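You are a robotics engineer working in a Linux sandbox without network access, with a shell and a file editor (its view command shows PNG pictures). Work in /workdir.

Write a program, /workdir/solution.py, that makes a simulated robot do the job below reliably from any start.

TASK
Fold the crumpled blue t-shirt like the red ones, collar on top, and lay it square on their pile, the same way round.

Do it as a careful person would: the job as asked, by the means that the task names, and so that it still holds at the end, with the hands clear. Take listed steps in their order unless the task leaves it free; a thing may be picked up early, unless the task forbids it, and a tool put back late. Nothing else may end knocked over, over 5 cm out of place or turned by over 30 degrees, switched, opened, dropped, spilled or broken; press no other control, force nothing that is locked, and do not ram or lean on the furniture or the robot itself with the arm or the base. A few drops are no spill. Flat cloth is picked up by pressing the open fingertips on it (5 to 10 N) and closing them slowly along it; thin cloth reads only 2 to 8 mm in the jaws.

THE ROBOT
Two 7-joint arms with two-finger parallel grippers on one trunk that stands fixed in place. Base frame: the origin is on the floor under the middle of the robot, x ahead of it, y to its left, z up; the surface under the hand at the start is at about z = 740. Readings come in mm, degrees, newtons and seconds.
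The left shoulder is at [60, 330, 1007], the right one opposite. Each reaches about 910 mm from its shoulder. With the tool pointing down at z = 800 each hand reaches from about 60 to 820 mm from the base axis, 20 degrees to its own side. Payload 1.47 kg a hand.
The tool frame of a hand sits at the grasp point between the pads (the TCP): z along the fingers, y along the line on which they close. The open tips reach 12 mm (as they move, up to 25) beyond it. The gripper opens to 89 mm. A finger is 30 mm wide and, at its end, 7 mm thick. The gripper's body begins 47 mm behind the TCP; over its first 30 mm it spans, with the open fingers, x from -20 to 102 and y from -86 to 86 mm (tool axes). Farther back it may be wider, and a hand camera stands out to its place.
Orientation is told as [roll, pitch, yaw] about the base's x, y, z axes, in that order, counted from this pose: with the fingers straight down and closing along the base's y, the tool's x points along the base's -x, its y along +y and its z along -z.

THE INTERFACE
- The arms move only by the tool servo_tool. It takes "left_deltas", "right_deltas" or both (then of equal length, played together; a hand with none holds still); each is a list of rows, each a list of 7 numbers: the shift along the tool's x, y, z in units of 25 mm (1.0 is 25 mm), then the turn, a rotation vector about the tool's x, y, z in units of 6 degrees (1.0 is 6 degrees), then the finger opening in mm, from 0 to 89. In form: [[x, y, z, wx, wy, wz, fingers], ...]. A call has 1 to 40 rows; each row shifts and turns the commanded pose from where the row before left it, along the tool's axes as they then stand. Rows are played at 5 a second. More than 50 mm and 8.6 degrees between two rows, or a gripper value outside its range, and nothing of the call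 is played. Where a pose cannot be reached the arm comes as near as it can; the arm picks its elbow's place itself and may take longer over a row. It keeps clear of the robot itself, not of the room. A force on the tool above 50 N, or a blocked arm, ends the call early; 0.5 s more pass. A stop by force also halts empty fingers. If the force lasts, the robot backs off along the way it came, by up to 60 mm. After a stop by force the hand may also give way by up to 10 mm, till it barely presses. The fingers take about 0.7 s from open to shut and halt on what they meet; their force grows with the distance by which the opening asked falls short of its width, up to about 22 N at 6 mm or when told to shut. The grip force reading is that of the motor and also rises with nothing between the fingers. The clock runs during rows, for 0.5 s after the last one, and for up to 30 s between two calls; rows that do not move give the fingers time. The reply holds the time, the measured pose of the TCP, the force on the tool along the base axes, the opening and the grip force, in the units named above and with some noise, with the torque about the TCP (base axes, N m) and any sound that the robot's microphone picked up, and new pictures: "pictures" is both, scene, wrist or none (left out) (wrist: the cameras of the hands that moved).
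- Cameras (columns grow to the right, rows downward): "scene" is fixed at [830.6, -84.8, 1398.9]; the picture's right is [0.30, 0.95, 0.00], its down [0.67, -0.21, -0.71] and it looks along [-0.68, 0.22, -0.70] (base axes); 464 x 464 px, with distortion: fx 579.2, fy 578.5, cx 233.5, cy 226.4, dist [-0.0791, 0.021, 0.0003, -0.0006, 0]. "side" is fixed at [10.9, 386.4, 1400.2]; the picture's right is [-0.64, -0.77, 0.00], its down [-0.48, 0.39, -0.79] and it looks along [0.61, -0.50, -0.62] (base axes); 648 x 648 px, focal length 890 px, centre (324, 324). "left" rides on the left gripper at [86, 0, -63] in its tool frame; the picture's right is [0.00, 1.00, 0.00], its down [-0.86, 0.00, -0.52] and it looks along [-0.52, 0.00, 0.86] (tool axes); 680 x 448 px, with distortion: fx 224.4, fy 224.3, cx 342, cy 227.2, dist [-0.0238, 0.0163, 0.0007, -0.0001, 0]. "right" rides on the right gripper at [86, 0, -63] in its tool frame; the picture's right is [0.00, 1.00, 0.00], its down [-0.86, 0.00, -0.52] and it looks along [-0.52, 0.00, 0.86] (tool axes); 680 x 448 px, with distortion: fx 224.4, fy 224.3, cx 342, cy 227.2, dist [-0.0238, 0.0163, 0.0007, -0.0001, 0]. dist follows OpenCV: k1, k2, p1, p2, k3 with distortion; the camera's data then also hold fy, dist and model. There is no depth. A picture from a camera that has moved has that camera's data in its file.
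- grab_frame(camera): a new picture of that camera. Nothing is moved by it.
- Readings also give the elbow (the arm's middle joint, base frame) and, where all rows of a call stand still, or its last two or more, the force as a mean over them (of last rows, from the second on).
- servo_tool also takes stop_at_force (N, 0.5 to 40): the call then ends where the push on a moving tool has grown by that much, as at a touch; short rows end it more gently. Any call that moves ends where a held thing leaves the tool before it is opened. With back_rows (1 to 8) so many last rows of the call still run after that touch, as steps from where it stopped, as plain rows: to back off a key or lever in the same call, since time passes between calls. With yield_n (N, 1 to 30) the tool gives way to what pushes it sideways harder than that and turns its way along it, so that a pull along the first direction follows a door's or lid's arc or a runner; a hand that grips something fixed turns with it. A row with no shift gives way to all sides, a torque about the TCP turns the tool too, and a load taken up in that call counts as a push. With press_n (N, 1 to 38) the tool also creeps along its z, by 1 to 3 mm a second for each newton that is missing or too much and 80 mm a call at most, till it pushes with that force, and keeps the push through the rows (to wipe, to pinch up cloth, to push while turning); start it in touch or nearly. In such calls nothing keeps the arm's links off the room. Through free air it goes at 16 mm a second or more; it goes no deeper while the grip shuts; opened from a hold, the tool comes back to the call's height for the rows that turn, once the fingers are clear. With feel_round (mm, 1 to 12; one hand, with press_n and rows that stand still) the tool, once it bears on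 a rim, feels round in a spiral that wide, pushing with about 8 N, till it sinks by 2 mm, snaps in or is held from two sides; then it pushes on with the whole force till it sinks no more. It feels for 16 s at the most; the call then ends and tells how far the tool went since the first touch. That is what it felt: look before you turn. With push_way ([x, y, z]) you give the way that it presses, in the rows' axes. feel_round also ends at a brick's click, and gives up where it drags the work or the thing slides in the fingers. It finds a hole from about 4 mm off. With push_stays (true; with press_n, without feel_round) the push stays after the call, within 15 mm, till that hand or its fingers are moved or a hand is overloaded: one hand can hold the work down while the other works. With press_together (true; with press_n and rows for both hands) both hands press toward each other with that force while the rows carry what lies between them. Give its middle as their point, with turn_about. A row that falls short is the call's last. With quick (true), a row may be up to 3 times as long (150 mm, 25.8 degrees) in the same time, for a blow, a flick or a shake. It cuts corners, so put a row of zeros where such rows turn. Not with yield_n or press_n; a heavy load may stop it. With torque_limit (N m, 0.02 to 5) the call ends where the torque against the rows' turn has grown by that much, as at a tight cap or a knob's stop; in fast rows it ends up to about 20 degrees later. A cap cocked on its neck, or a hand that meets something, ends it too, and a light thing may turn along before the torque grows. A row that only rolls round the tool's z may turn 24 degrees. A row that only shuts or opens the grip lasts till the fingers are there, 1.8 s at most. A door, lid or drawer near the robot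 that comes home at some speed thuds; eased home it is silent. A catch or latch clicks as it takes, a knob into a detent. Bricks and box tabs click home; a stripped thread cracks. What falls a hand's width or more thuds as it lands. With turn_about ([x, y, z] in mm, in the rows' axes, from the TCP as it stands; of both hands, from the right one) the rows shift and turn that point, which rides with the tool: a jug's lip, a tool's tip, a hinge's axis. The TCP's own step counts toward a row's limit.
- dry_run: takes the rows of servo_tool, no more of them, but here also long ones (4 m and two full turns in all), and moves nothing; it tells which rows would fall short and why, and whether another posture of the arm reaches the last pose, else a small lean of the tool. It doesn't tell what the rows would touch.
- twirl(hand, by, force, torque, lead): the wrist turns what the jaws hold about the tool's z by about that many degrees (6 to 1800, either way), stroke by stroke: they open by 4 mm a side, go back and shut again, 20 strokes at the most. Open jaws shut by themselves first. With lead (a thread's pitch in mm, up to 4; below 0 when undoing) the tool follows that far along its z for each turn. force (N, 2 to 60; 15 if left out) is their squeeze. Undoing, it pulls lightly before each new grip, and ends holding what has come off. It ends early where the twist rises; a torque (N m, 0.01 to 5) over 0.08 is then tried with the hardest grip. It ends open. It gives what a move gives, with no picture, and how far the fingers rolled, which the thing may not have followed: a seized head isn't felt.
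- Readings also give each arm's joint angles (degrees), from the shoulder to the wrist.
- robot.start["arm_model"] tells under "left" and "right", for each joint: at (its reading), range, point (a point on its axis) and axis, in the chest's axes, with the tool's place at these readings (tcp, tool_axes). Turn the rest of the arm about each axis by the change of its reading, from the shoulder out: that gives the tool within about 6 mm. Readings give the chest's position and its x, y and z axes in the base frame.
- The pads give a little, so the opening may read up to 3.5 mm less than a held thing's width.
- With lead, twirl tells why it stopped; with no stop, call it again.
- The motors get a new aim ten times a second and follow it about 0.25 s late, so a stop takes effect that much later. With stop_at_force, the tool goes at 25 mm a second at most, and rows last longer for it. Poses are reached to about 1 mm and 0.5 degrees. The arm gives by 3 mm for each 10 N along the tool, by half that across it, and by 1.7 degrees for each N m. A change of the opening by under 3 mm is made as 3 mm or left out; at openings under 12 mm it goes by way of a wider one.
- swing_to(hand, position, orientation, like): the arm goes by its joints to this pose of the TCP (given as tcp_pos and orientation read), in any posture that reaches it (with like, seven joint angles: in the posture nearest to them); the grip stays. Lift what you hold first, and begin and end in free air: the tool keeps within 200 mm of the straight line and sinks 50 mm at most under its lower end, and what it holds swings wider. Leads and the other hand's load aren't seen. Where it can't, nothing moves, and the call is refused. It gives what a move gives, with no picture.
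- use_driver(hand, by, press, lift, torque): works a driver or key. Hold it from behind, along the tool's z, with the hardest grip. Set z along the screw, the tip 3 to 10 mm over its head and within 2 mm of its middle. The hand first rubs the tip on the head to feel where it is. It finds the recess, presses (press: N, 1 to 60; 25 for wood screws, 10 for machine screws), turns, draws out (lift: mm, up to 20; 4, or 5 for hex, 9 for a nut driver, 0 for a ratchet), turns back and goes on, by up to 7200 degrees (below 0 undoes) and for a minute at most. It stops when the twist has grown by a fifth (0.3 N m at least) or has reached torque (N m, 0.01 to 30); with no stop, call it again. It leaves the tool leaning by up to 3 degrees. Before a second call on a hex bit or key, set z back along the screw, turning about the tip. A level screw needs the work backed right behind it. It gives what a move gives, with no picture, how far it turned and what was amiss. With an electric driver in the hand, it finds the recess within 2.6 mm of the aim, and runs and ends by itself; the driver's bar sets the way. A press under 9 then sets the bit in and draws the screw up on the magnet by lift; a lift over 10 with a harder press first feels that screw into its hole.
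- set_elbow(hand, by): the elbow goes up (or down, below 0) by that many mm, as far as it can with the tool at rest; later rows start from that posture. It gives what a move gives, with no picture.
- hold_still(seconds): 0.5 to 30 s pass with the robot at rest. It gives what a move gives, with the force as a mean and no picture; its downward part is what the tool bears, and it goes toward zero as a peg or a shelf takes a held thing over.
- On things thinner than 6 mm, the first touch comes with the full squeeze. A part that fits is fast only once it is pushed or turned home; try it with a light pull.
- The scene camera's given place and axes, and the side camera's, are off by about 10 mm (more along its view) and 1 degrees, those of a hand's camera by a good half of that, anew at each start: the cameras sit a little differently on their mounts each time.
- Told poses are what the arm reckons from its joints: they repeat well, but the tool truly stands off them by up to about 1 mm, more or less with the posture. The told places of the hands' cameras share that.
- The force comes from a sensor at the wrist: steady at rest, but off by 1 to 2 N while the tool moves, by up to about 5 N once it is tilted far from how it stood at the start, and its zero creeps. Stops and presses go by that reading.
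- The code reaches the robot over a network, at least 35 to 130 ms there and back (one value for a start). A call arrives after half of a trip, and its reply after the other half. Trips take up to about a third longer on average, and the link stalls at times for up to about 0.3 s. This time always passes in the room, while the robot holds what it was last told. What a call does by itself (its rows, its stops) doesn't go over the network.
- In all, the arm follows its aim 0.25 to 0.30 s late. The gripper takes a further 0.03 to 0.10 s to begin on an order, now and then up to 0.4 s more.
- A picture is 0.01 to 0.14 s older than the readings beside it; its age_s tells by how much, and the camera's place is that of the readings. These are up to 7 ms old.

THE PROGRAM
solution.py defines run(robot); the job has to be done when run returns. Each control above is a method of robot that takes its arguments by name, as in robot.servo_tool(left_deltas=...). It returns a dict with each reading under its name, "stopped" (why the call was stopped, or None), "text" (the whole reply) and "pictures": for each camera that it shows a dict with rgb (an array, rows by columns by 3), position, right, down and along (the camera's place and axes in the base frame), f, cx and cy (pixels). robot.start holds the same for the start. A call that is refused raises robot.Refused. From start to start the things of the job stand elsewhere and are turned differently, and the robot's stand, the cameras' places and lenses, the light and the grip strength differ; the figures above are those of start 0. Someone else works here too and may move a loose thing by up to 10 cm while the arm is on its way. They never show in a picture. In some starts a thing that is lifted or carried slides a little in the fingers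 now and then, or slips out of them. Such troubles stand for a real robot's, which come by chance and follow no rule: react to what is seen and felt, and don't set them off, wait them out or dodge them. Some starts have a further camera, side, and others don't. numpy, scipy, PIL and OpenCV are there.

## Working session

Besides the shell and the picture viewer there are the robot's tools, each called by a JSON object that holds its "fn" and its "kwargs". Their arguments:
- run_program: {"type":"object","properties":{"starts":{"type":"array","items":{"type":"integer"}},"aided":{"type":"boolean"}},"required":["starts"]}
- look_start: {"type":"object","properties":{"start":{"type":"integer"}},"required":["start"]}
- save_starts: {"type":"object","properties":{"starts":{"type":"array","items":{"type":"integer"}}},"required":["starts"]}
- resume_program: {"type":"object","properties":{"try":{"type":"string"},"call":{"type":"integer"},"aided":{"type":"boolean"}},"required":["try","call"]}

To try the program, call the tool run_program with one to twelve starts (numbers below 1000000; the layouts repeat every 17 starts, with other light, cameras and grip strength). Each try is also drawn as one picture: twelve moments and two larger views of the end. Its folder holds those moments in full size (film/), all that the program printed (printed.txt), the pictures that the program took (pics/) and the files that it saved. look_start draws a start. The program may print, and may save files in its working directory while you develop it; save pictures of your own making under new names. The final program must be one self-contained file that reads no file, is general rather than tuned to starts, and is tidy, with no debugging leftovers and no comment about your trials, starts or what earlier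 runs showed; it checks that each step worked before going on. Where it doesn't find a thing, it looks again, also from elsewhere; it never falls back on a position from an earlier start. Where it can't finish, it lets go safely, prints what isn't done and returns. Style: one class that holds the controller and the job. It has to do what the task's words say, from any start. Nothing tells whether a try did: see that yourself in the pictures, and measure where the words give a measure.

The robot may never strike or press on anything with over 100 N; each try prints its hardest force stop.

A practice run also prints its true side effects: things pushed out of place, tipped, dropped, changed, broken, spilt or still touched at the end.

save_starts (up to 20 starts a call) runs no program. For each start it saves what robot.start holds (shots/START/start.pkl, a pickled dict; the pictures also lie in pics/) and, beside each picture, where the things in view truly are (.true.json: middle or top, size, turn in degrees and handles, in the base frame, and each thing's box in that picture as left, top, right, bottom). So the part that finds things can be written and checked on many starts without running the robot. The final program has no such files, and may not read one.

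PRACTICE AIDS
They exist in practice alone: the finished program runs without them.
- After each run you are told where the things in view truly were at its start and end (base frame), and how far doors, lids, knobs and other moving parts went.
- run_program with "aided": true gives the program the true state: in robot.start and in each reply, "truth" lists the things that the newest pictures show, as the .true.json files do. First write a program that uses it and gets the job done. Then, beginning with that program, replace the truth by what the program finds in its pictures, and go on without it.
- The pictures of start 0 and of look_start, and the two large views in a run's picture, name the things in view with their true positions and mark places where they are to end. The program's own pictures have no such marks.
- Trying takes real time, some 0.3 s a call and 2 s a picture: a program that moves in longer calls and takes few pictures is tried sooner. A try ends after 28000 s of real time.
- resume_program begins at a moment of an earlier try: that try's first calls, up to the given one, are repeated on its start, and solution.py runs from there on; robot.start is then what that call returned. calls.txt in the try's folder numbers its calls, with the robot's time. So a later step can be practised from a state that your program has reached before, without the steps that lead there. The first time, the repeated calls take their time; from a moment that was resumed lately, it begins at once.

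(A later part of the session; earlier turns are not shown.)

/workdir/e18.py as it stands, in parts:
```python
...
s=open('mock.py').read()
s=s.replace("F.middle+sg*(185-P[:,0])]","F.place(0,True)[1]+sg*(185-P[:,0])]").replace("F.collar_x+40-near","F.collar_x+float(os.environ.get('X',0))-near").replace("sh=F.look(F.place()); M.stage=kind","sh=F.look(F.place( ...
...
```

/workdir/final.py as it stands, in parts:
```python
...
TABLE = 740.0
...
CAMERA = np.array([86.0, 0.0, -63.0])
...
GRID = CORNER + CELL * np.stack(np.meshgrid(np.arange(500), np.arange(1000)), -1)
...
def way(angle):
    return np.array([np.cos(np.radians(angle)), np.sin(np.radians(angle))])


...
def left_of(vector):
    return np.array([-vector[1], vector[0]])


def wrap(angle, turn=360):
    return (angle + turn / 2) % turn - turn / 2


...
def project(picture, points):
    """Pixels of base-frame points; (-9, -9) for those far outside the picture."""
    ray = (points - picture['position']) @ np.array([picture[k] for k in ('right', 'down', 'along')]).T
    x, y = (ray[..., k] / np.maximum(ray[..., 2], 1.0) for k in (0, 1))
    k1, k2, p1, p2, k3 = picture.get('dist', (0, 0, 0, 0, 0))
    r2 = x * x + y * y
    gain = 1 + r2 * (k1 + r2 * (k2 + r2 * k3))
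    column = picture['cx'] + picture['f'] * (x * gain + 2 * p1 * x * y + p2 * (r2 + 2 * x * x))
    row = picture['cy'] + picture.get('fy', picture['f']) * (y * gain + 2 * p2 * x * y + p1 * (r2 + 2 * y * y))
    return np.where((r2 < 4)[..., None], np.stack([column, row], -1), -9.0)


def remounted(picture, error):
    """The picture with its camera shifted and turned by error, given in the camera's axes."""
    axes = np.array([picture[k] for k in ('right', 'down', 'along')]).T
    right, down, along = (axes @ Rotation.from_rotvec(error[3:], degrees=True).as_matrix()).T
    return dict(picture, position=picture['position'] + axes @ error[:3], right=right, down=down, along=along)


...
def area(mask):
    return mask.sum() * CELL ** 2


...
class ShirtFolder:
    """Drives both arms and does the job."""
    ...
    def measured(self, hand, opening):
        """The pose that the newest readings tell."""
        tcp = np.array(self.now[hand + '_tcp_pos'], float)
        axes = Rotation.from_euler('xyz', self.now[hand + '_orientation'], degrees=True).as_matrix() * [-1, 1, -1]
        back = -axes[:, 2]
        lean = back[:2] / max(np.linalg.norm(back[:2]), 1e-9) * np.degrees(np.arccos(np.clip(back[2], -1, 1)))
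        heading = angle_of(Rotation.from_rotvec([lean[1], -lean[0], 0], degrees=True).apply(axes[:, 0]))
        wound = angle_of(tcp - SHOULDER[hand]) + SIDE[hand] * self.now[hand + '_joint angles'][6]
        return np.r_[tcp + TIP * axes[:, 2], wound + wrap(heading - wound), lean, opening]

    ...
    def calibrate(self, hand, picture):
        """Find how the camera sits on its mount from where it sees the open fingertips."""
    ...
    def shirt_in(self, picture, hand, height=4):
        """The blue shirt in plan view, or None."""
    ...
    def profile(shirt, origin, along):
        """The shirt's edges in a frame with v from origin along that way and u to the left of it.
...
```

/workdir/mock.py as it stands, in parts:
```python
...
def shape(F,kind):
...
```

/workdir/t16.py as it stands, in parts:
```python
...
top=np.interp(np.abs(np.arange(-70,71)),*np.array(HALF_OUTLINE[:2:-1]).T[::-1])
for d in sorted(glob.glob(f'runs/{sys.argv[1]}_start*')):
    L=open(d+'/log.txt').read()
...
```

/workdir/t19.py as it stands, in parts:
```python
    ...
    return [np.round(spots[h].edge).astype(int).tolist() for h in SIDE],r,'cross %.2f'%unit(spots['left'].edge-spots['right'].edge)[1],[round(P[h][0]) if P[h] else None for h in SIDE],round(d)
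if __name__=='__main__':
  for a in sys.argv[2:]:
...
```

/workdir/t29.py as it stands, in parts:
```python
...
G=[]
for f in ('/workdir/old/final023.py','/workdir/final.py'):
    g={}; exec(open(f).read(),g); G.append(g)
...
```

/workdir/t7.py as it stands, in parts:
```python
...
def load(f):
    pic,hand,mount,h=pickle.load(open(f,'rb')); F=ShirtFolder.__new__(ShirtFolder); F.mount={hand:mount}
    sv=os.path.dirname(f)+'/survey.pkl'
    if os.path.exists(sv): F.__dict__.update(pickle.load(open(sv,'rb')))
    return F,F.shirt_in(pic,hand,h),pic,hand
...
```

View /workdir/runs/025_start850/film.png

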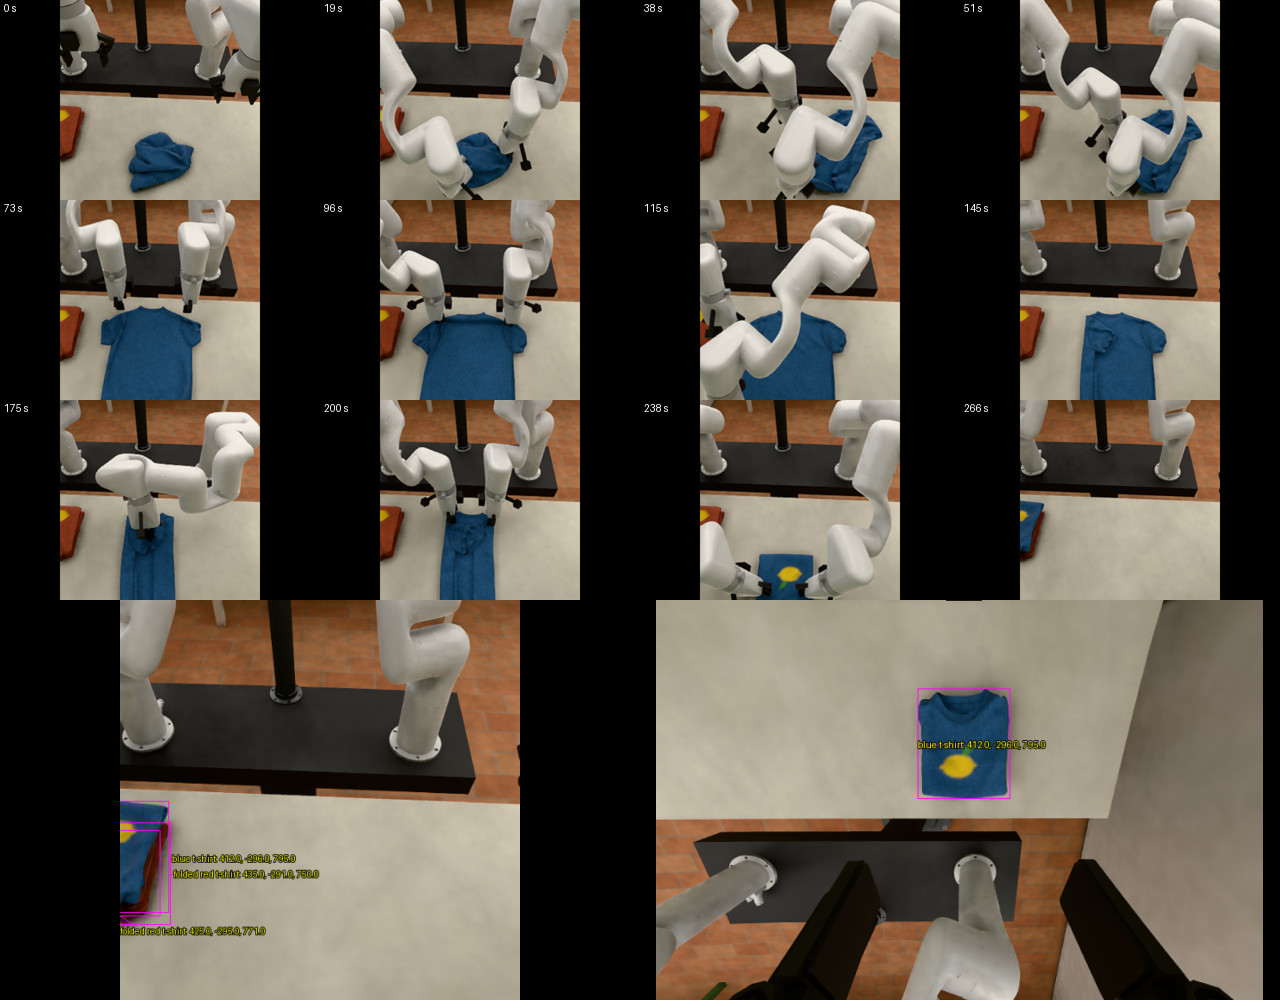

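```bash
cd /workdir; cat > t30.py <<'EOF'
# t30.py RUN : end states of clean runs against the true pile
import sys,glob,json,os
exec(open('/workdir/final.py').read())
np.set_printoptions(precision=0,suppress=True,linewidth=200)
PILES=[(425,-295),(525,-344),(375,-345),(525,-745),(425,-395),(425,-245),(425,-345),(475,-394),(475,-245),(525,-144),(425,-295),(575,-394),(475,-394),(425,-245),(525,-444),(375,-295),(375,-395)]
MOVED=eval(os.environ.get('MOVED','{}'))
def pic(f):
    p=json.load(open(f[:-3]+'json')); p={k:np.array(v,float) if isinstance(v,list) else v for k,v in p.items()}; p['rgb']=cv2.imread(f)[:,:,::-1].copy(); return p
def mounted(d,hand):
    F=ShirtFolder.__new__(ShirtFolder); F.mount={hand:np.zeros(6)}; p=pic(f'{d}/pics/000_{hand}.png')
    C=np.array([p['right'],p['down'],p['along']]).T; T=np.array([[0,1,0],[-.857,0,-.515],[-.515,0,.857]]).T; R=Rotation.from_matrix(C@T.T).as_matrix()
    F.now={hand+'_tcp_pos':p['position']-R@CAMERA,hand+'_orientation':Rotation.from_matrix(R*[-1,1,-1]).as_euler('xyz',degrees=True),hand+'_joint angles':[0]*7}
    return F,F.calibrate(hand,p)
if __name__=='__main__':
  ims=[]
  for d in sorted(glob.glob(f'runs/{sys.argv[1]}_start*'),key=lambda d:int(d.split('start')[1])):
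    k=int(d.split('start')[1]); f=sorted(glob.glob(d+'/pics/*t.png'))[-1]; hand=f.split('_')[-1][:-4]; F,ok=mounted(d,hand); p=pic(f)
    x,y,a=MOVED.get(k,(*PILES[k%17],1)); P=np.array([x,y],float); al=way(a); s=F.shirt_in(p,hand,58)
    c,sz,t=cv2.minAreaRect(GRID[s.mask].astype(np.float32)); e=F.profile(s,P-114.5*al,al); S=e.sides(-40,260); E=e.ends(-130,130)
    print(k,ok,'size',np.sort(sz)[::-1],'turn %.0f fill %.2f'%(wrap(t-a,90),area(s.mask)/np.prod(sz)),'mid',c-P,'| beyond box: R %.0f L %.0f near %.0f far %.0f'%(-S[0].min()-94.5,S[1].max()-94.5,-E[0].min(),E[1].max()-229))
    g=np.arange(150,-150,-0.77); Q=np.stack(np.meshgrid(P[0]+g,P[1]+g,indexing='ij'),-1)
    o=cv2.remap(p['rgb'],project(remounted(p,F.mount[hand]),np.dstack([Q,np.full(Q.shape[:2],TABLE+58)])).astype(np.float32),None,cv2.INTER_CUBIC)[:,:,::-1]
    o=np.clip(o.astype(float)*190/np.percentile(o[...,0][o[...,0]>o[...,2].astype(int)+25],80),0,255).astype(np.uint8).copy()
    B=np.array([u*114.5*al+v*94.5*left_of(al) for u,v in((1,1),(1,-1),(-1,-1),(-1,1))]); cv2.polylines(o,[np.round((150-B[:,::-1])/0.77).astype(np.int32)],True,(0,0,255),1)
    cv2.putText(o,str(k),(4,16),0,0.55,(0,0,255),2); ims.append(o)
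  while len(ims)%4: ims.append(ims[0]*0)
  cv2.imwrite('v/m.png',np.vstack([np.hstack(ims[i:i+4]) for i in range(0,len(ims),4)]))
EOF
MOVED="{853:(508,-737,-3)}" python3 t30.py 025
```

```text
850 True size [226. 192.] turn 1 fill 0.92 mid [-3.  4.] | beyond box: R -0 L 4 near 1 far -4
851 True size [224. 201.] turn 4 fill 0.87 mid [-3. -7.] | beyond box: R 6 L 4 near 1 far -2
852 True size [219. 188.] turn 2 fill 0.91 mid [-13.  -4.] | beyond box: R 8 L -8 near 9 far -16
853 True size [228. 182.] turn 3 fill 0.91 mid [-8. -8.] | beyond box: R 10 L -14 near 7 far -5
854 True size [221. 181.] turn 1 fill 0.91 mid [-3.  1.] | beyond box: R -6 L -0 near -0 far -6
855 True size [222. 180.] turn -1 fill 0.91 mid [ 6. -1.] | beyond box: R -2 L -4 near -0 far 2
856 True size [226. 182.] turn -1 fill 0.92 mid [10. -2.] | beyond box: R 0 L -4 near -0 far 8
857 True size [227. 192.] turn -2 fill 0.90 mid [-8. -3.] | beyond box: R 8 L 2 near 7 far -8
858 True size [220. 200.] turn -1 fill 0.88 mid [-1.  3.] | beyond box: R 4 L 10 near -0 far -5
859 True size [212. 192.] turn -1 fill 0.91 mid [-1.  4.] | beyond box: R -4 L 8 near -0 far -10
860 True size [211. 189.] turn -3 fill 0.90 mid [-9. -6.] | beyond box: R 10 L -10 near -0 far -14
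861 True size [222. 192.] turn -1 fill 0.89 mid [-2. -2.] | beyond box: R 4 L 2 near -0 far -6
```

View /workdir/v/m.png

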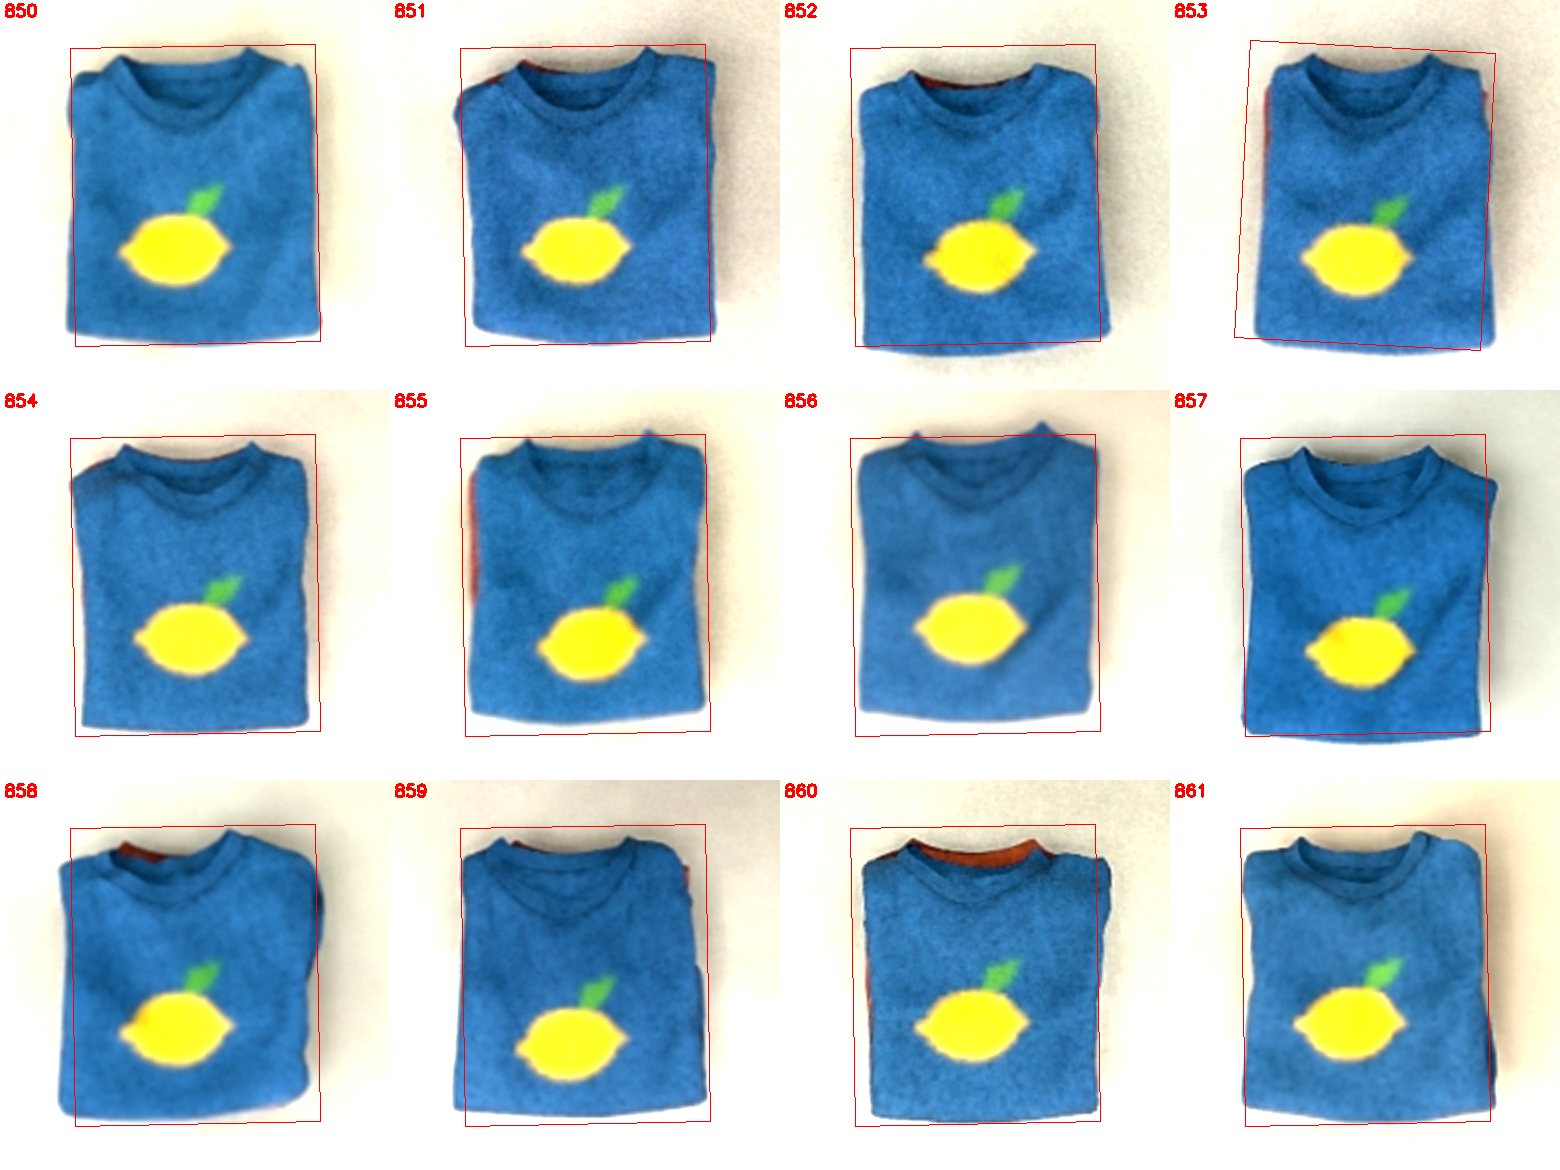

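```bash
cd /workdir && cmp solution.py final.py && cmp solution.py runs/025_start850/solution.py && wc solution.py && ls runs/025_start852 runs/025_start861 && cat runs/025_start852/printed.txt runs/025_start861/printed.txt
```

```text
 1232  8406 68510 solution.py
runs/025_start852:
calls.txt
film
film.png
pics
printed.txt
solution.py

runs/025_start861:
calls.txt
film
film.png
pics
printed.txt
solution.py
```

View /workdir/runs/025_start852/film.png

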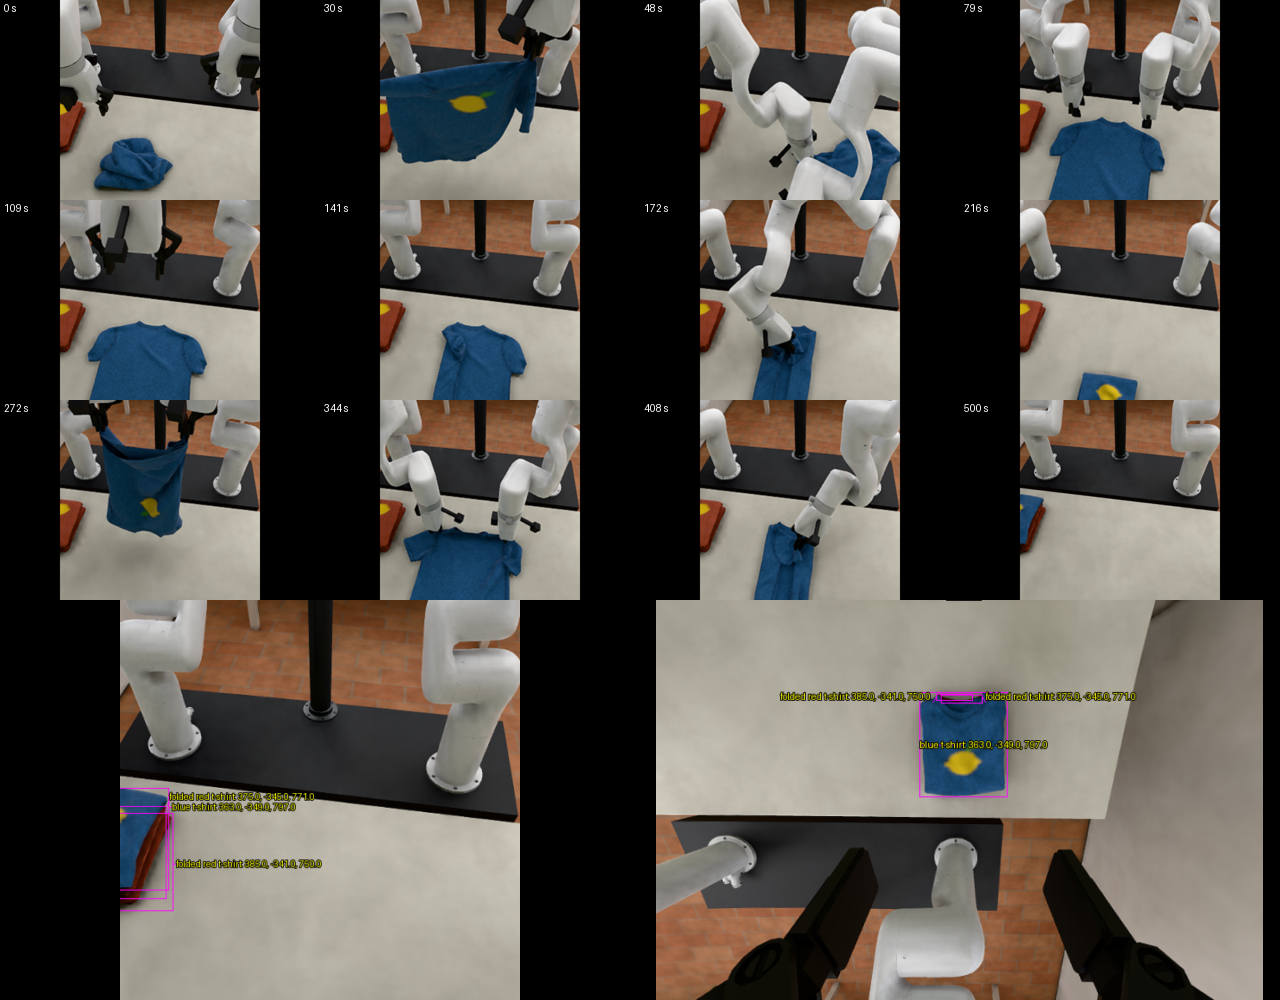

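View /workdir/runs/025_start861/film.png

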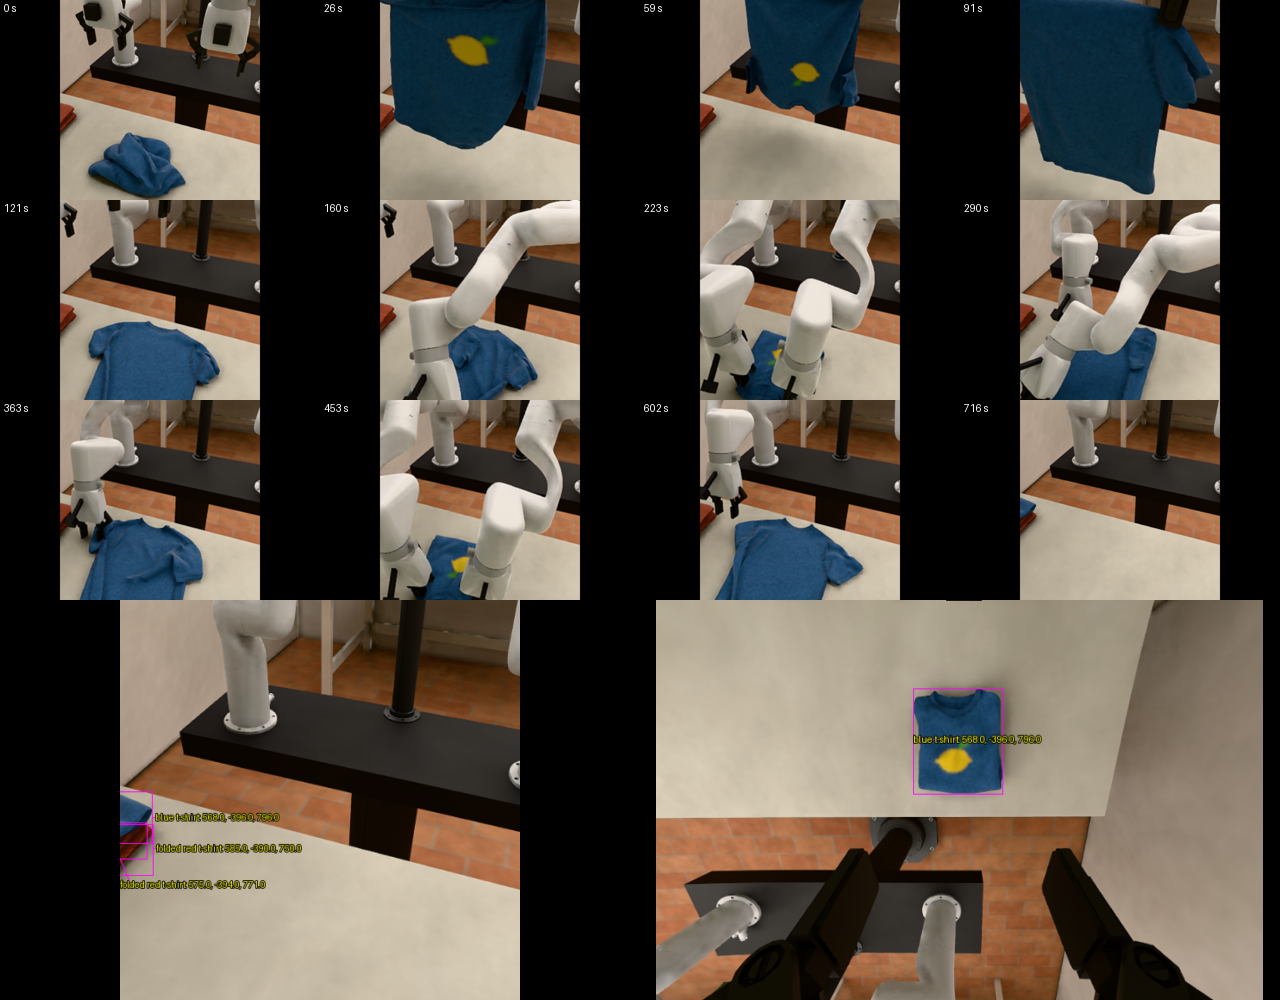

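{"fn": "run_program", "kwargs": {"starts": [862,863,864,865,866,170012,170013,170014,170015,170016]}}

```text
start 862: the program ran to its end; ended at 241 s after 95 calls; force stops 0; side effects: none; picture: runs/026_start862/film.png
truly, at the start (base frame, mm): blue t-shirt middle [579.0, 14.0, 766.0], its own corners (two of the hem, then the upper outer ends) [[598.0, 16.0, 741.0], [544.0, 54.0, 741.0], [509.0, 78.0, 745.0], [670.0, -26.0, 741.0]], the middle of its top edge [532.0, 119.0, 741.0], 24% lying open; folded red t-shirt middle [475.0, -394.0, 771.0], turned -89.0 degrees; folded red t-shirt middle [485.0, -390.0, 750.0], turned -91.0 degrees
truly, at the end (base frame, mm): blue t-shirt middle [467.0, -398.0, 796.0], its own corners (two of the hem, then the upper outer ends) [[544.0, -379.0, 791.0], [548.0, -424.0, 790.0], [501.0, -382.0, 792.0], [498.0, -428.0, 790.0]], the middle of its top edge [575.0, -390.0, 783.0], 27% lying open; folded red t-shirt middle [475.0, -394.0, 771.0], turned -89.0 degrees; folded red t-shirt middle [485.0, -390.0, 750.0], turned -91.0 degrees

start 863: the program ran to its end; ended at 472 s after 188 calls; force stops 0; side effects: none; picture: runs/026_start863/film.png
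truly, at the start (base frame, mm): blue t-shirt middle [513.0, 89.0, 766.0], its own corners (two of the hem, then the upper outer ends) [[530.0, 83.0, 741.0], [495.0, 140.0, 741.0], [473.0, 175.0, 745.0], [580.0, 17.0, 741.0]], the middle of its top edge [510.0, 204.0, 741.0], 24% lying open; folded red t-shirt middle [425.0, -245.0, 771.0], turned -89.0 degrees; folded red t-shirt middle [435.0, -241.0, 750.0], turned -91.0 degrees
truly, at the end (base frame, mm): blue t-shirt middle [425.0, -250.0, 796.0], its own corners (two of the hem, then the upper outer ends) [[501.0, -240.0, 788.0], [486.0, -274.0, 790.0], [424.0, -270.0, 790.0], [454.0, -202.0, 794.0]], the middle of its top edge [534.0, -254.0, 783.0], 26% lying open; folded red t-shirt middle [425.0, -245.0, 771.0], turned -89.0 degrees; folded red t-shirt middle [435.0, -241.0, 750.0], turned -91.0 degrees

start 864: the program ran to its end; ended at 307 s after 117 calls; force stops 0; side effects: none; picture: runs/026_start864/film.png
truly, at the start (base frame, mm): blue t-shirt middle [604.0, -123.0, 766.0], its own corners (two of the hem, then the upper outer ends) [[623.0, -127.0, 741.0], [581.0, -75.0, 741.0], [555.0, -42.0, 745.0], [680.0, -187.0, 741.0]], the middle of its top edge [588.0, -9.0, 741.0], 24% lying open
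truly, at the end (base frame, mm): blue t-shirt middle [515.0, -443.0, 795.0], its own corners (two of the hem, then the upper outer ends) [[589.0, -443.0, 789.0], [587.0, -482.0, 792.0], [561.0, -406.0, 804.0], [519.0, -421.0, 807.0]], the middle of its top edge [631.0, -441.0, 783.0], 28% lying open; folded red t-shirt middle [525.0, -445.0, 771.0], turned -89.0 degrees; folded red t-shirt middle [535.0, -441.0, 750.0], turned -91.0 degrees

start 865: the program ran to its end; ended at 239 s after 104 calls; force stops 0; side effects: none; picture: runs/026_start865/film.png
truly, at the start (base frame, mm): blue t-shirt middle [468.0, 123.0, 766.0], its own corners (two of the hem, then the upper outer ends) [[487.0, 120.0, 741.0], [442.0, 169.0, 741.0], [413.0, 200.0, 745.0], [548.0, 65.0, 741.0]], the middle of its top edge [444.0, 235.0, 741.0], 24% lying open; folded red t-shirt middle [375.0, -295.0, 771.0], turned -89.0 degrees; folded red t-shirt middle [385.0, -290.0, 750.0], turned -91.0 degrees
truly, at the end (base frame, mm): blue t-shirt middle [368.0, -290.0, 796.0], its own corners (two of the hem, then the upper outer ends) [[436.0, -243.0, 788.0], [430.0, -310.0, 790.0], [408.0, -336.0, 790.0], [390.0, -238.0, 796.0]], the middle of its top edge [476.0, -300.0, 783.0], 28% lying open; folded red t-shirt middle [375.0, -295.0, 771.0], turned -89.0 degrees; folded red t-shirt middle [385.0, -290.0, 750.0], turned -91.0 degrees

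start 866: the program ran to its end; ended at 263 s after 110 calls; force stops 0; side effects: none; picture: runs/026_start866/film.png
truly, at the start (base frame, mm): blue t-shirt middle [457.0, -44.0, 766.0], its own corners (two of the hem, then the upper outer ends) [[474.0, -53.0, 741.0], [450.0, 9.0, 741.0], [434.0, 48.0, 745.0], [510.0, -128.0, 741.0]], the middle of its top edge [476.0, 69.0, 741.0], 24% lying open; folded red t-shirt middle [375.0, -395.0, 771.0], turned -89.0 degrees; folded red t-shirt middle [385.0, -390.0, 750.0], turned -91.0 degrees
truly, at the end (base frame, mm): blue t-shirt middle [364.0, -390.0, 796.0], its own corners (two of the hem, then the upper outer ends) [[439.0, -387.0, 795.0], [435.0, -436.0, 793.0], [378.0, -416.0, 786.0], [397.0, -346.0, 791.0]], the middle of its top edge [473.0, -398.0, 783.0], 27% lying open; folded red t-shirt middle [375.0, -395.0, 771.0], turned -89.0 degrees; folded red t-shirt middle [385.0, -390.0, 750.0], turned -91.0 degrees

start 170012: the program ran to its end; ended at 332 s after 131 calls; force stops 0; side effects: none; picture: runs/026_start170012/film.png
truly, at the start (base frame, mm): blue t-shirt middle [579.0, 14.0, 766.0], its own corners (two of the hem, then the upper outer ends) [[598.0, 16.0, 741.0], [544.0, 54.0, 741.0], [509.0, 78.0, 745.0], [670.0, -26.0, 741.0]], the middle of its top edge [532.0, 119.0, 741.0], 24% lying open; folded red t-shirt middle [475.0, -394.0, 771.0], turned -89.0 degrees; folded red t-shirt middle [485.0, -390.0, 750.0], turned -91.0 degrees
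truly, at the end (base frame, mm): blue t-shirt middle [469.0, -398.0, 796.0], its own corners (two of the hem, then the upper outer ends) [[549.0, -390.0, 798.0], [543.0, -418.0, 789.0], [496.0, -431.0, 790.0], [456.0, -380.0, 793.0]], the middle of its top edge [563.0, -390.0, 783.0], 24% lying open; folded red t-shirt middle [475.0, -395.0, 771.0], turned -89.0 degrees; folded red t-shirt middle [485.0, -390.0, 750.0], turned -91.0 degrees

start 170013: the program ran to its end; ended at 237 s after 98 calls; force stops 0; side effects: none; picture: runs/026_start170013/film.png
truly, at the start (base frame, mm): blue t-shirt middle [513.0, 89.0, 766.0], its own corners (two of the hem, then the upper outer ends) [[530.0, 83.0, 741.0], [495.0, 140.0, 741.0], [473.0, 175.0, 745.0], [580.0, 17.0, 741.0]], the middle of its top edge [510.0, 204.0, 741.0], 24% lying open; folded red t-shirt middle [425.0, -245.0, 771.0], turned -89.0 degrees; folded red t-shirt middle [435.0, -241.0, 750.0], turned -91.0 degrees
truly, at the end (base frame, mm): blue t-shirt middle [411.0, -241.0, 796.0], its own corners (two of the hem, then the upper outer ends) [[494.0, -227.0, 792.0], [487.0, -276.0, 789.0], [456.0, -275.0, 791.0], [386.0, -216.0, 806.0]], the middle of its top edge [525.0, -227.0, 783.0], 27% lying open; folded red t-shirt middle [425.0, -245.0, 771.0], turned -89.0 degrees; folded red t-shirt middle [435.0, -241.0, 750.0], turned -91.0 degrees

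start 170014: the program ran to its end; ended at 261 s after 102 calls; force stops 0; side effects: none; picture: runs/026_start170014/film.png
truly, at the start (base frame, mm): blue t-shirt middle [604.0, -123.0, 766.0], its own corners (two of the hem, then the upper outer ends) [[623.0, -127.0, 741.0], [581.0, -74.0, 741.0], [555.0, -42.0, 745.0], [680.0, -186.0, 741.0]], the middle of its top edge [588.0, -9.0, 741.0], 24% lying open; folded red t-shirt middle [525.0, -444.0, 771.0], turned -89.0 degrees; folded red t-shirt middle [535.0, -440.0, 750.0], turned -91.0 degrees
truly, at the end (base frame, mm): blue t-shirt middle [519.0, -448.0, 798.0], its own corners (two of the hem, then the upper outer ends) [[619.0, -429.0, 789.0], [613.0, -462.0, 795.0], [518.0, -489.0, 790.0], [529.0, -404.0, 797.0]], the middle of its top edge [622.0, -444.0, 784.0], 24% lying open; folded red t-shirt middle [525.0, -444.0, 771.0], turned -89.0 degrees; folded red t-shirt middle [535.0, -440.0, 750.0], turned -91.0 degrees

start 170015: the program ran to its end; ended at 237 s after 101 calls; force stops 0; side effects: none; picture: runs/026_start170015/film.png
truly, at the start (base frame, mm): blue t-shirt middle [468.0, 123.0, 766.0], its own corners (two of the hem, then the upper outer ends) [[487.0, 120.0, 741.0], [442.0, 169.0, 741.0], [413.0, 200.0, 745.0], [548.0, 64.0, 741.0]], the middle of its top edge [444.0, 235.0, 741.0], 24% lying open; folded red t-shirt middle [375.0, -295.0, 771.0], turned -89.0 degrees; folded red t-shirt middle [385.0, -291.0, 750.0], turned -91.0 degrees
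truly, at the end (base frame, mm): blue t-shirt middle [365.0, -293.0, 796.0], its own corners (two of the hem, then the upper outer ends) [[440.0, -289.0, 787.0], [434.0, -338.0, 792.0], [406.0, -262.0, 798.0], [382.0, -293.0, 788.0]], the middle of its top edge [477.0, -295.0, 783.0], 27% lying open; folded red t-shirt middle [375.0, -295.0, 771.0], turned -89.0 degrees; folded red t-shirt middle [385.0, -291.0, 750.0], turned -91.0 degrees

start 170016: the program ran to its end; ended at 244 s after 97 calls; force stops 0; side effects: none; picture: runs/026_start170016/film.png
truly, at the start (base frame, mm): blue t-shirt middle [457.0, -44.0, 766.0], its own corners (two of the hem, then the upper outer ends) [[474.0, -53.0, 741.0], [450.0, 9.0, 741.0], [434.0, 48.0, 745.0], [510.0, -128.0, 741.0]], the middle of its top edge [476.0, 69.0, 741.0], 24% lying open; folded red t-shirt middle [375.0, -395.0, 771.0], turned -89.0 degrees; folded red t-shirt middle [385.0, -390.0, 750.0], turned -91.0 degrees
truly, at the end (base frame, mm): blue t-shirt middle [364.0, -393.0, 795.0], its own corners (two of the hem, then the upper outer ends) [[432.0, -354.0, 796.0], [430.0, -413.0, 790.0], [394.0, -441.0, 790.0], [383.0, -376.0, 787.0]], the middle of its top edge [471.0, -396.0, 784.0], 28% lying open; folded red t-shirt middle [375.0, -395.0, 771.0], turned -89.0 degrees; folded red t-shirt middle [385.0, -390.0, 750.0], turned -91.0 degrees
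```

```bash
cd /workdir && cat t30.py && for d in runs/026_*; do echo "== $d: $(cat $d/printed.txt)"; done; python3 t30.py 026
```

```text
# t30.py RUN : end states of clean runs against the true pile
import sys,glob,json,os
exec(open('/workdir/final.py').read())
np.set_printoptions(precision=0,suppress=True,linewidth=200)
PILES=[(425,-295),(525,-344),(375,-345),(525,-745),(425,-395),(425,-245),(425,-345),(475,-394),(475,-245),(525,-144),(425,-295),(575,-394),(475,-394),(425,-245),(525,-444),(375,-295),(375,-395)]
MOVED=eval(os.environ.get('MOVED','{}'))
def pic(f):
    p=json.load(open(f[:-3]+'json')); p={k:np.array(v,float) if isinstance(v,list) else v for k,v in p.items()}; p['rgb']=cv2.imread(f)[:,:,::-1].copy(); return p
def mounted(d,hand):
    F=ShirtFolder.__new__(ShirtFolder); F.mount={hand:np.zeros(6)}; p=pic(f'{d}/pics/000_{hand}.png')
    C=np.array([p['right'],p['down'],p['along']]).T; T=np.array([[0,1,0],[-.857,0,-.515],[-.515,0,.857]]).T; R=Rotation.from_matrix(C@T.T).as_matrix()
    F.now={hand+'_tcp_pos':p['position']-R@CAMERA,hand+'_orientation':Rotation.from_matrix(R*[-1,1,-1]).as_euler('xyz',degrees=True),hand+'_joint angles':[0]*7}
    return F,F.calibrate(hand,p)
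if __name__=='__main__':
  ims=[]
  for d in sorted(glob.glob(f'runs/{sys.argv[1]}_start*'),key=lambda d:int(d.split('start')[1])):
    k=int(d.split('start')[1]); f=sorted(glob.glob(d+'/pics/*t.png'))[-1]; hand=f.split('_')[-1][:-4]; F,ok=mounted(d,hand); p=pic(f)
    x,y,a=MOVED.get(k,(*PILES[k%17],1)); P=np.array([x,y],float); al=way(a); s=F.shirt_in(p,hand,58)
    c,sz,t=cv2.minAreaRect(GRID[s.mask].astype(np.float32)); e=F.profile(s,P-114.5*al,al); S=e.sides(-40,260); E=e.ends(-130,130)
    print(k,ok,'size',np.sort(sz)[::-1],'turn %.0f fill %.2f'%(wrap(t-a,90),area(s.mask)/np.prod(sz)),'mid',c-P,'| beyond box: R %.0f L %.0f near %.0f far %.0f'%(-S[0].min()-94.5,S[1].max()-94.5,-E[0].min(),E[1].max()-229))
    g=np.arange(150,-150,-0.77); Q=np.stack(np.meshgrid(P[0]+g,P[1]+g,indexing='ij'),-1)
    o=cv2.remap(p['rgb'],project(remounted(p,F.mount[hand]),np.dstack([Q,np.full(Q.shape[:2],TABLE+58)])).astype(np.float32),None,cv2.INTER_CUBIC)[:,:,::-1]
    o=np.clip(o.astype(float)*190/np.percentile(o[...,0][o[...,0]>o[...,2].astype(int)+25],80),0,255).astype(np.uint8).copy()
    B=np.array([u*114.5*al+v*94.5*left_of(al) for u,v in((1,1),(1,-1),(-1,-1),(-1,1))]); cv2.polylines(o,[np.round((150-B[:,::-1])/0.77).astype(np.int32)],True,(0,0,255),1)
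    cv2.putText(o,str(k),(4,16),0,0.55,(0,0,255),2); ims.append(o)
  while len(ims)%4: ims.append(ims[0]*0)
  cv2.imwrite('v/m.png',np.vstack([np.hstack(ims[i:i+4]) for i in range(0,len(ims),4)]))
== runs/026_start170012: 
== runs/026_start170013: 
== runs/026_start170014: 
== runs/026_start170015: 
== runs/026_start170016: 
== runs/026_start862: 
== runs/026_start863: 
== runs/026_start864: 
== runs/026_start865: 
== runs/026_start866: 
862 True size [219. 190.] turn 0 fill 0.91 mid [ 2. -7.] | beyond box: R 8 L -6 near -0 far -2
863 True size [222. 186.] turn -1 fill 0.88 mid [10.  0.] | beyond box: R 0 L -2 near -0 far 6
864 True size [227. 188.] turn 1 fill 0.91 mid [-2.  1.] | beyond box: R -2 L 2 near 1 far -2
865 True size [224. 194.] turn -1 fill 0.88 mid [1. 4.] | beyond box: R 0 L 6 near -0 far -2
866 True size [221. 186.] turn -2 fill 0.89 mid [-4. 10.] | beyond box: R -8 L 6 near 1 far -6
170012 True size [214. 174.] turn -0 fill 0.90 mid [-6. -2.] | beyond box: R -4 L -8 near -0 far -14
170013 True size [224. 176.] turn -0 fill 0.92 mid [1. 4.] | beyond box: R -10 L -2 near -0 far -1
170014 True size [210. 175.] turn 1 fill 0.92 mid [-6.  0.] | beyond box: R -6 L -6 near -0 far -16
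170015 True size [226. 186.] turn -1 fill 0.92 mid [-0.  0.] | beyond box: R 0 L 0 near -0 far -2
170016 True size [222. 197.] turn 3 fill 0.88 mid [-4.  1.] | beyond box: R -2 L 10 near 1 far -4
```

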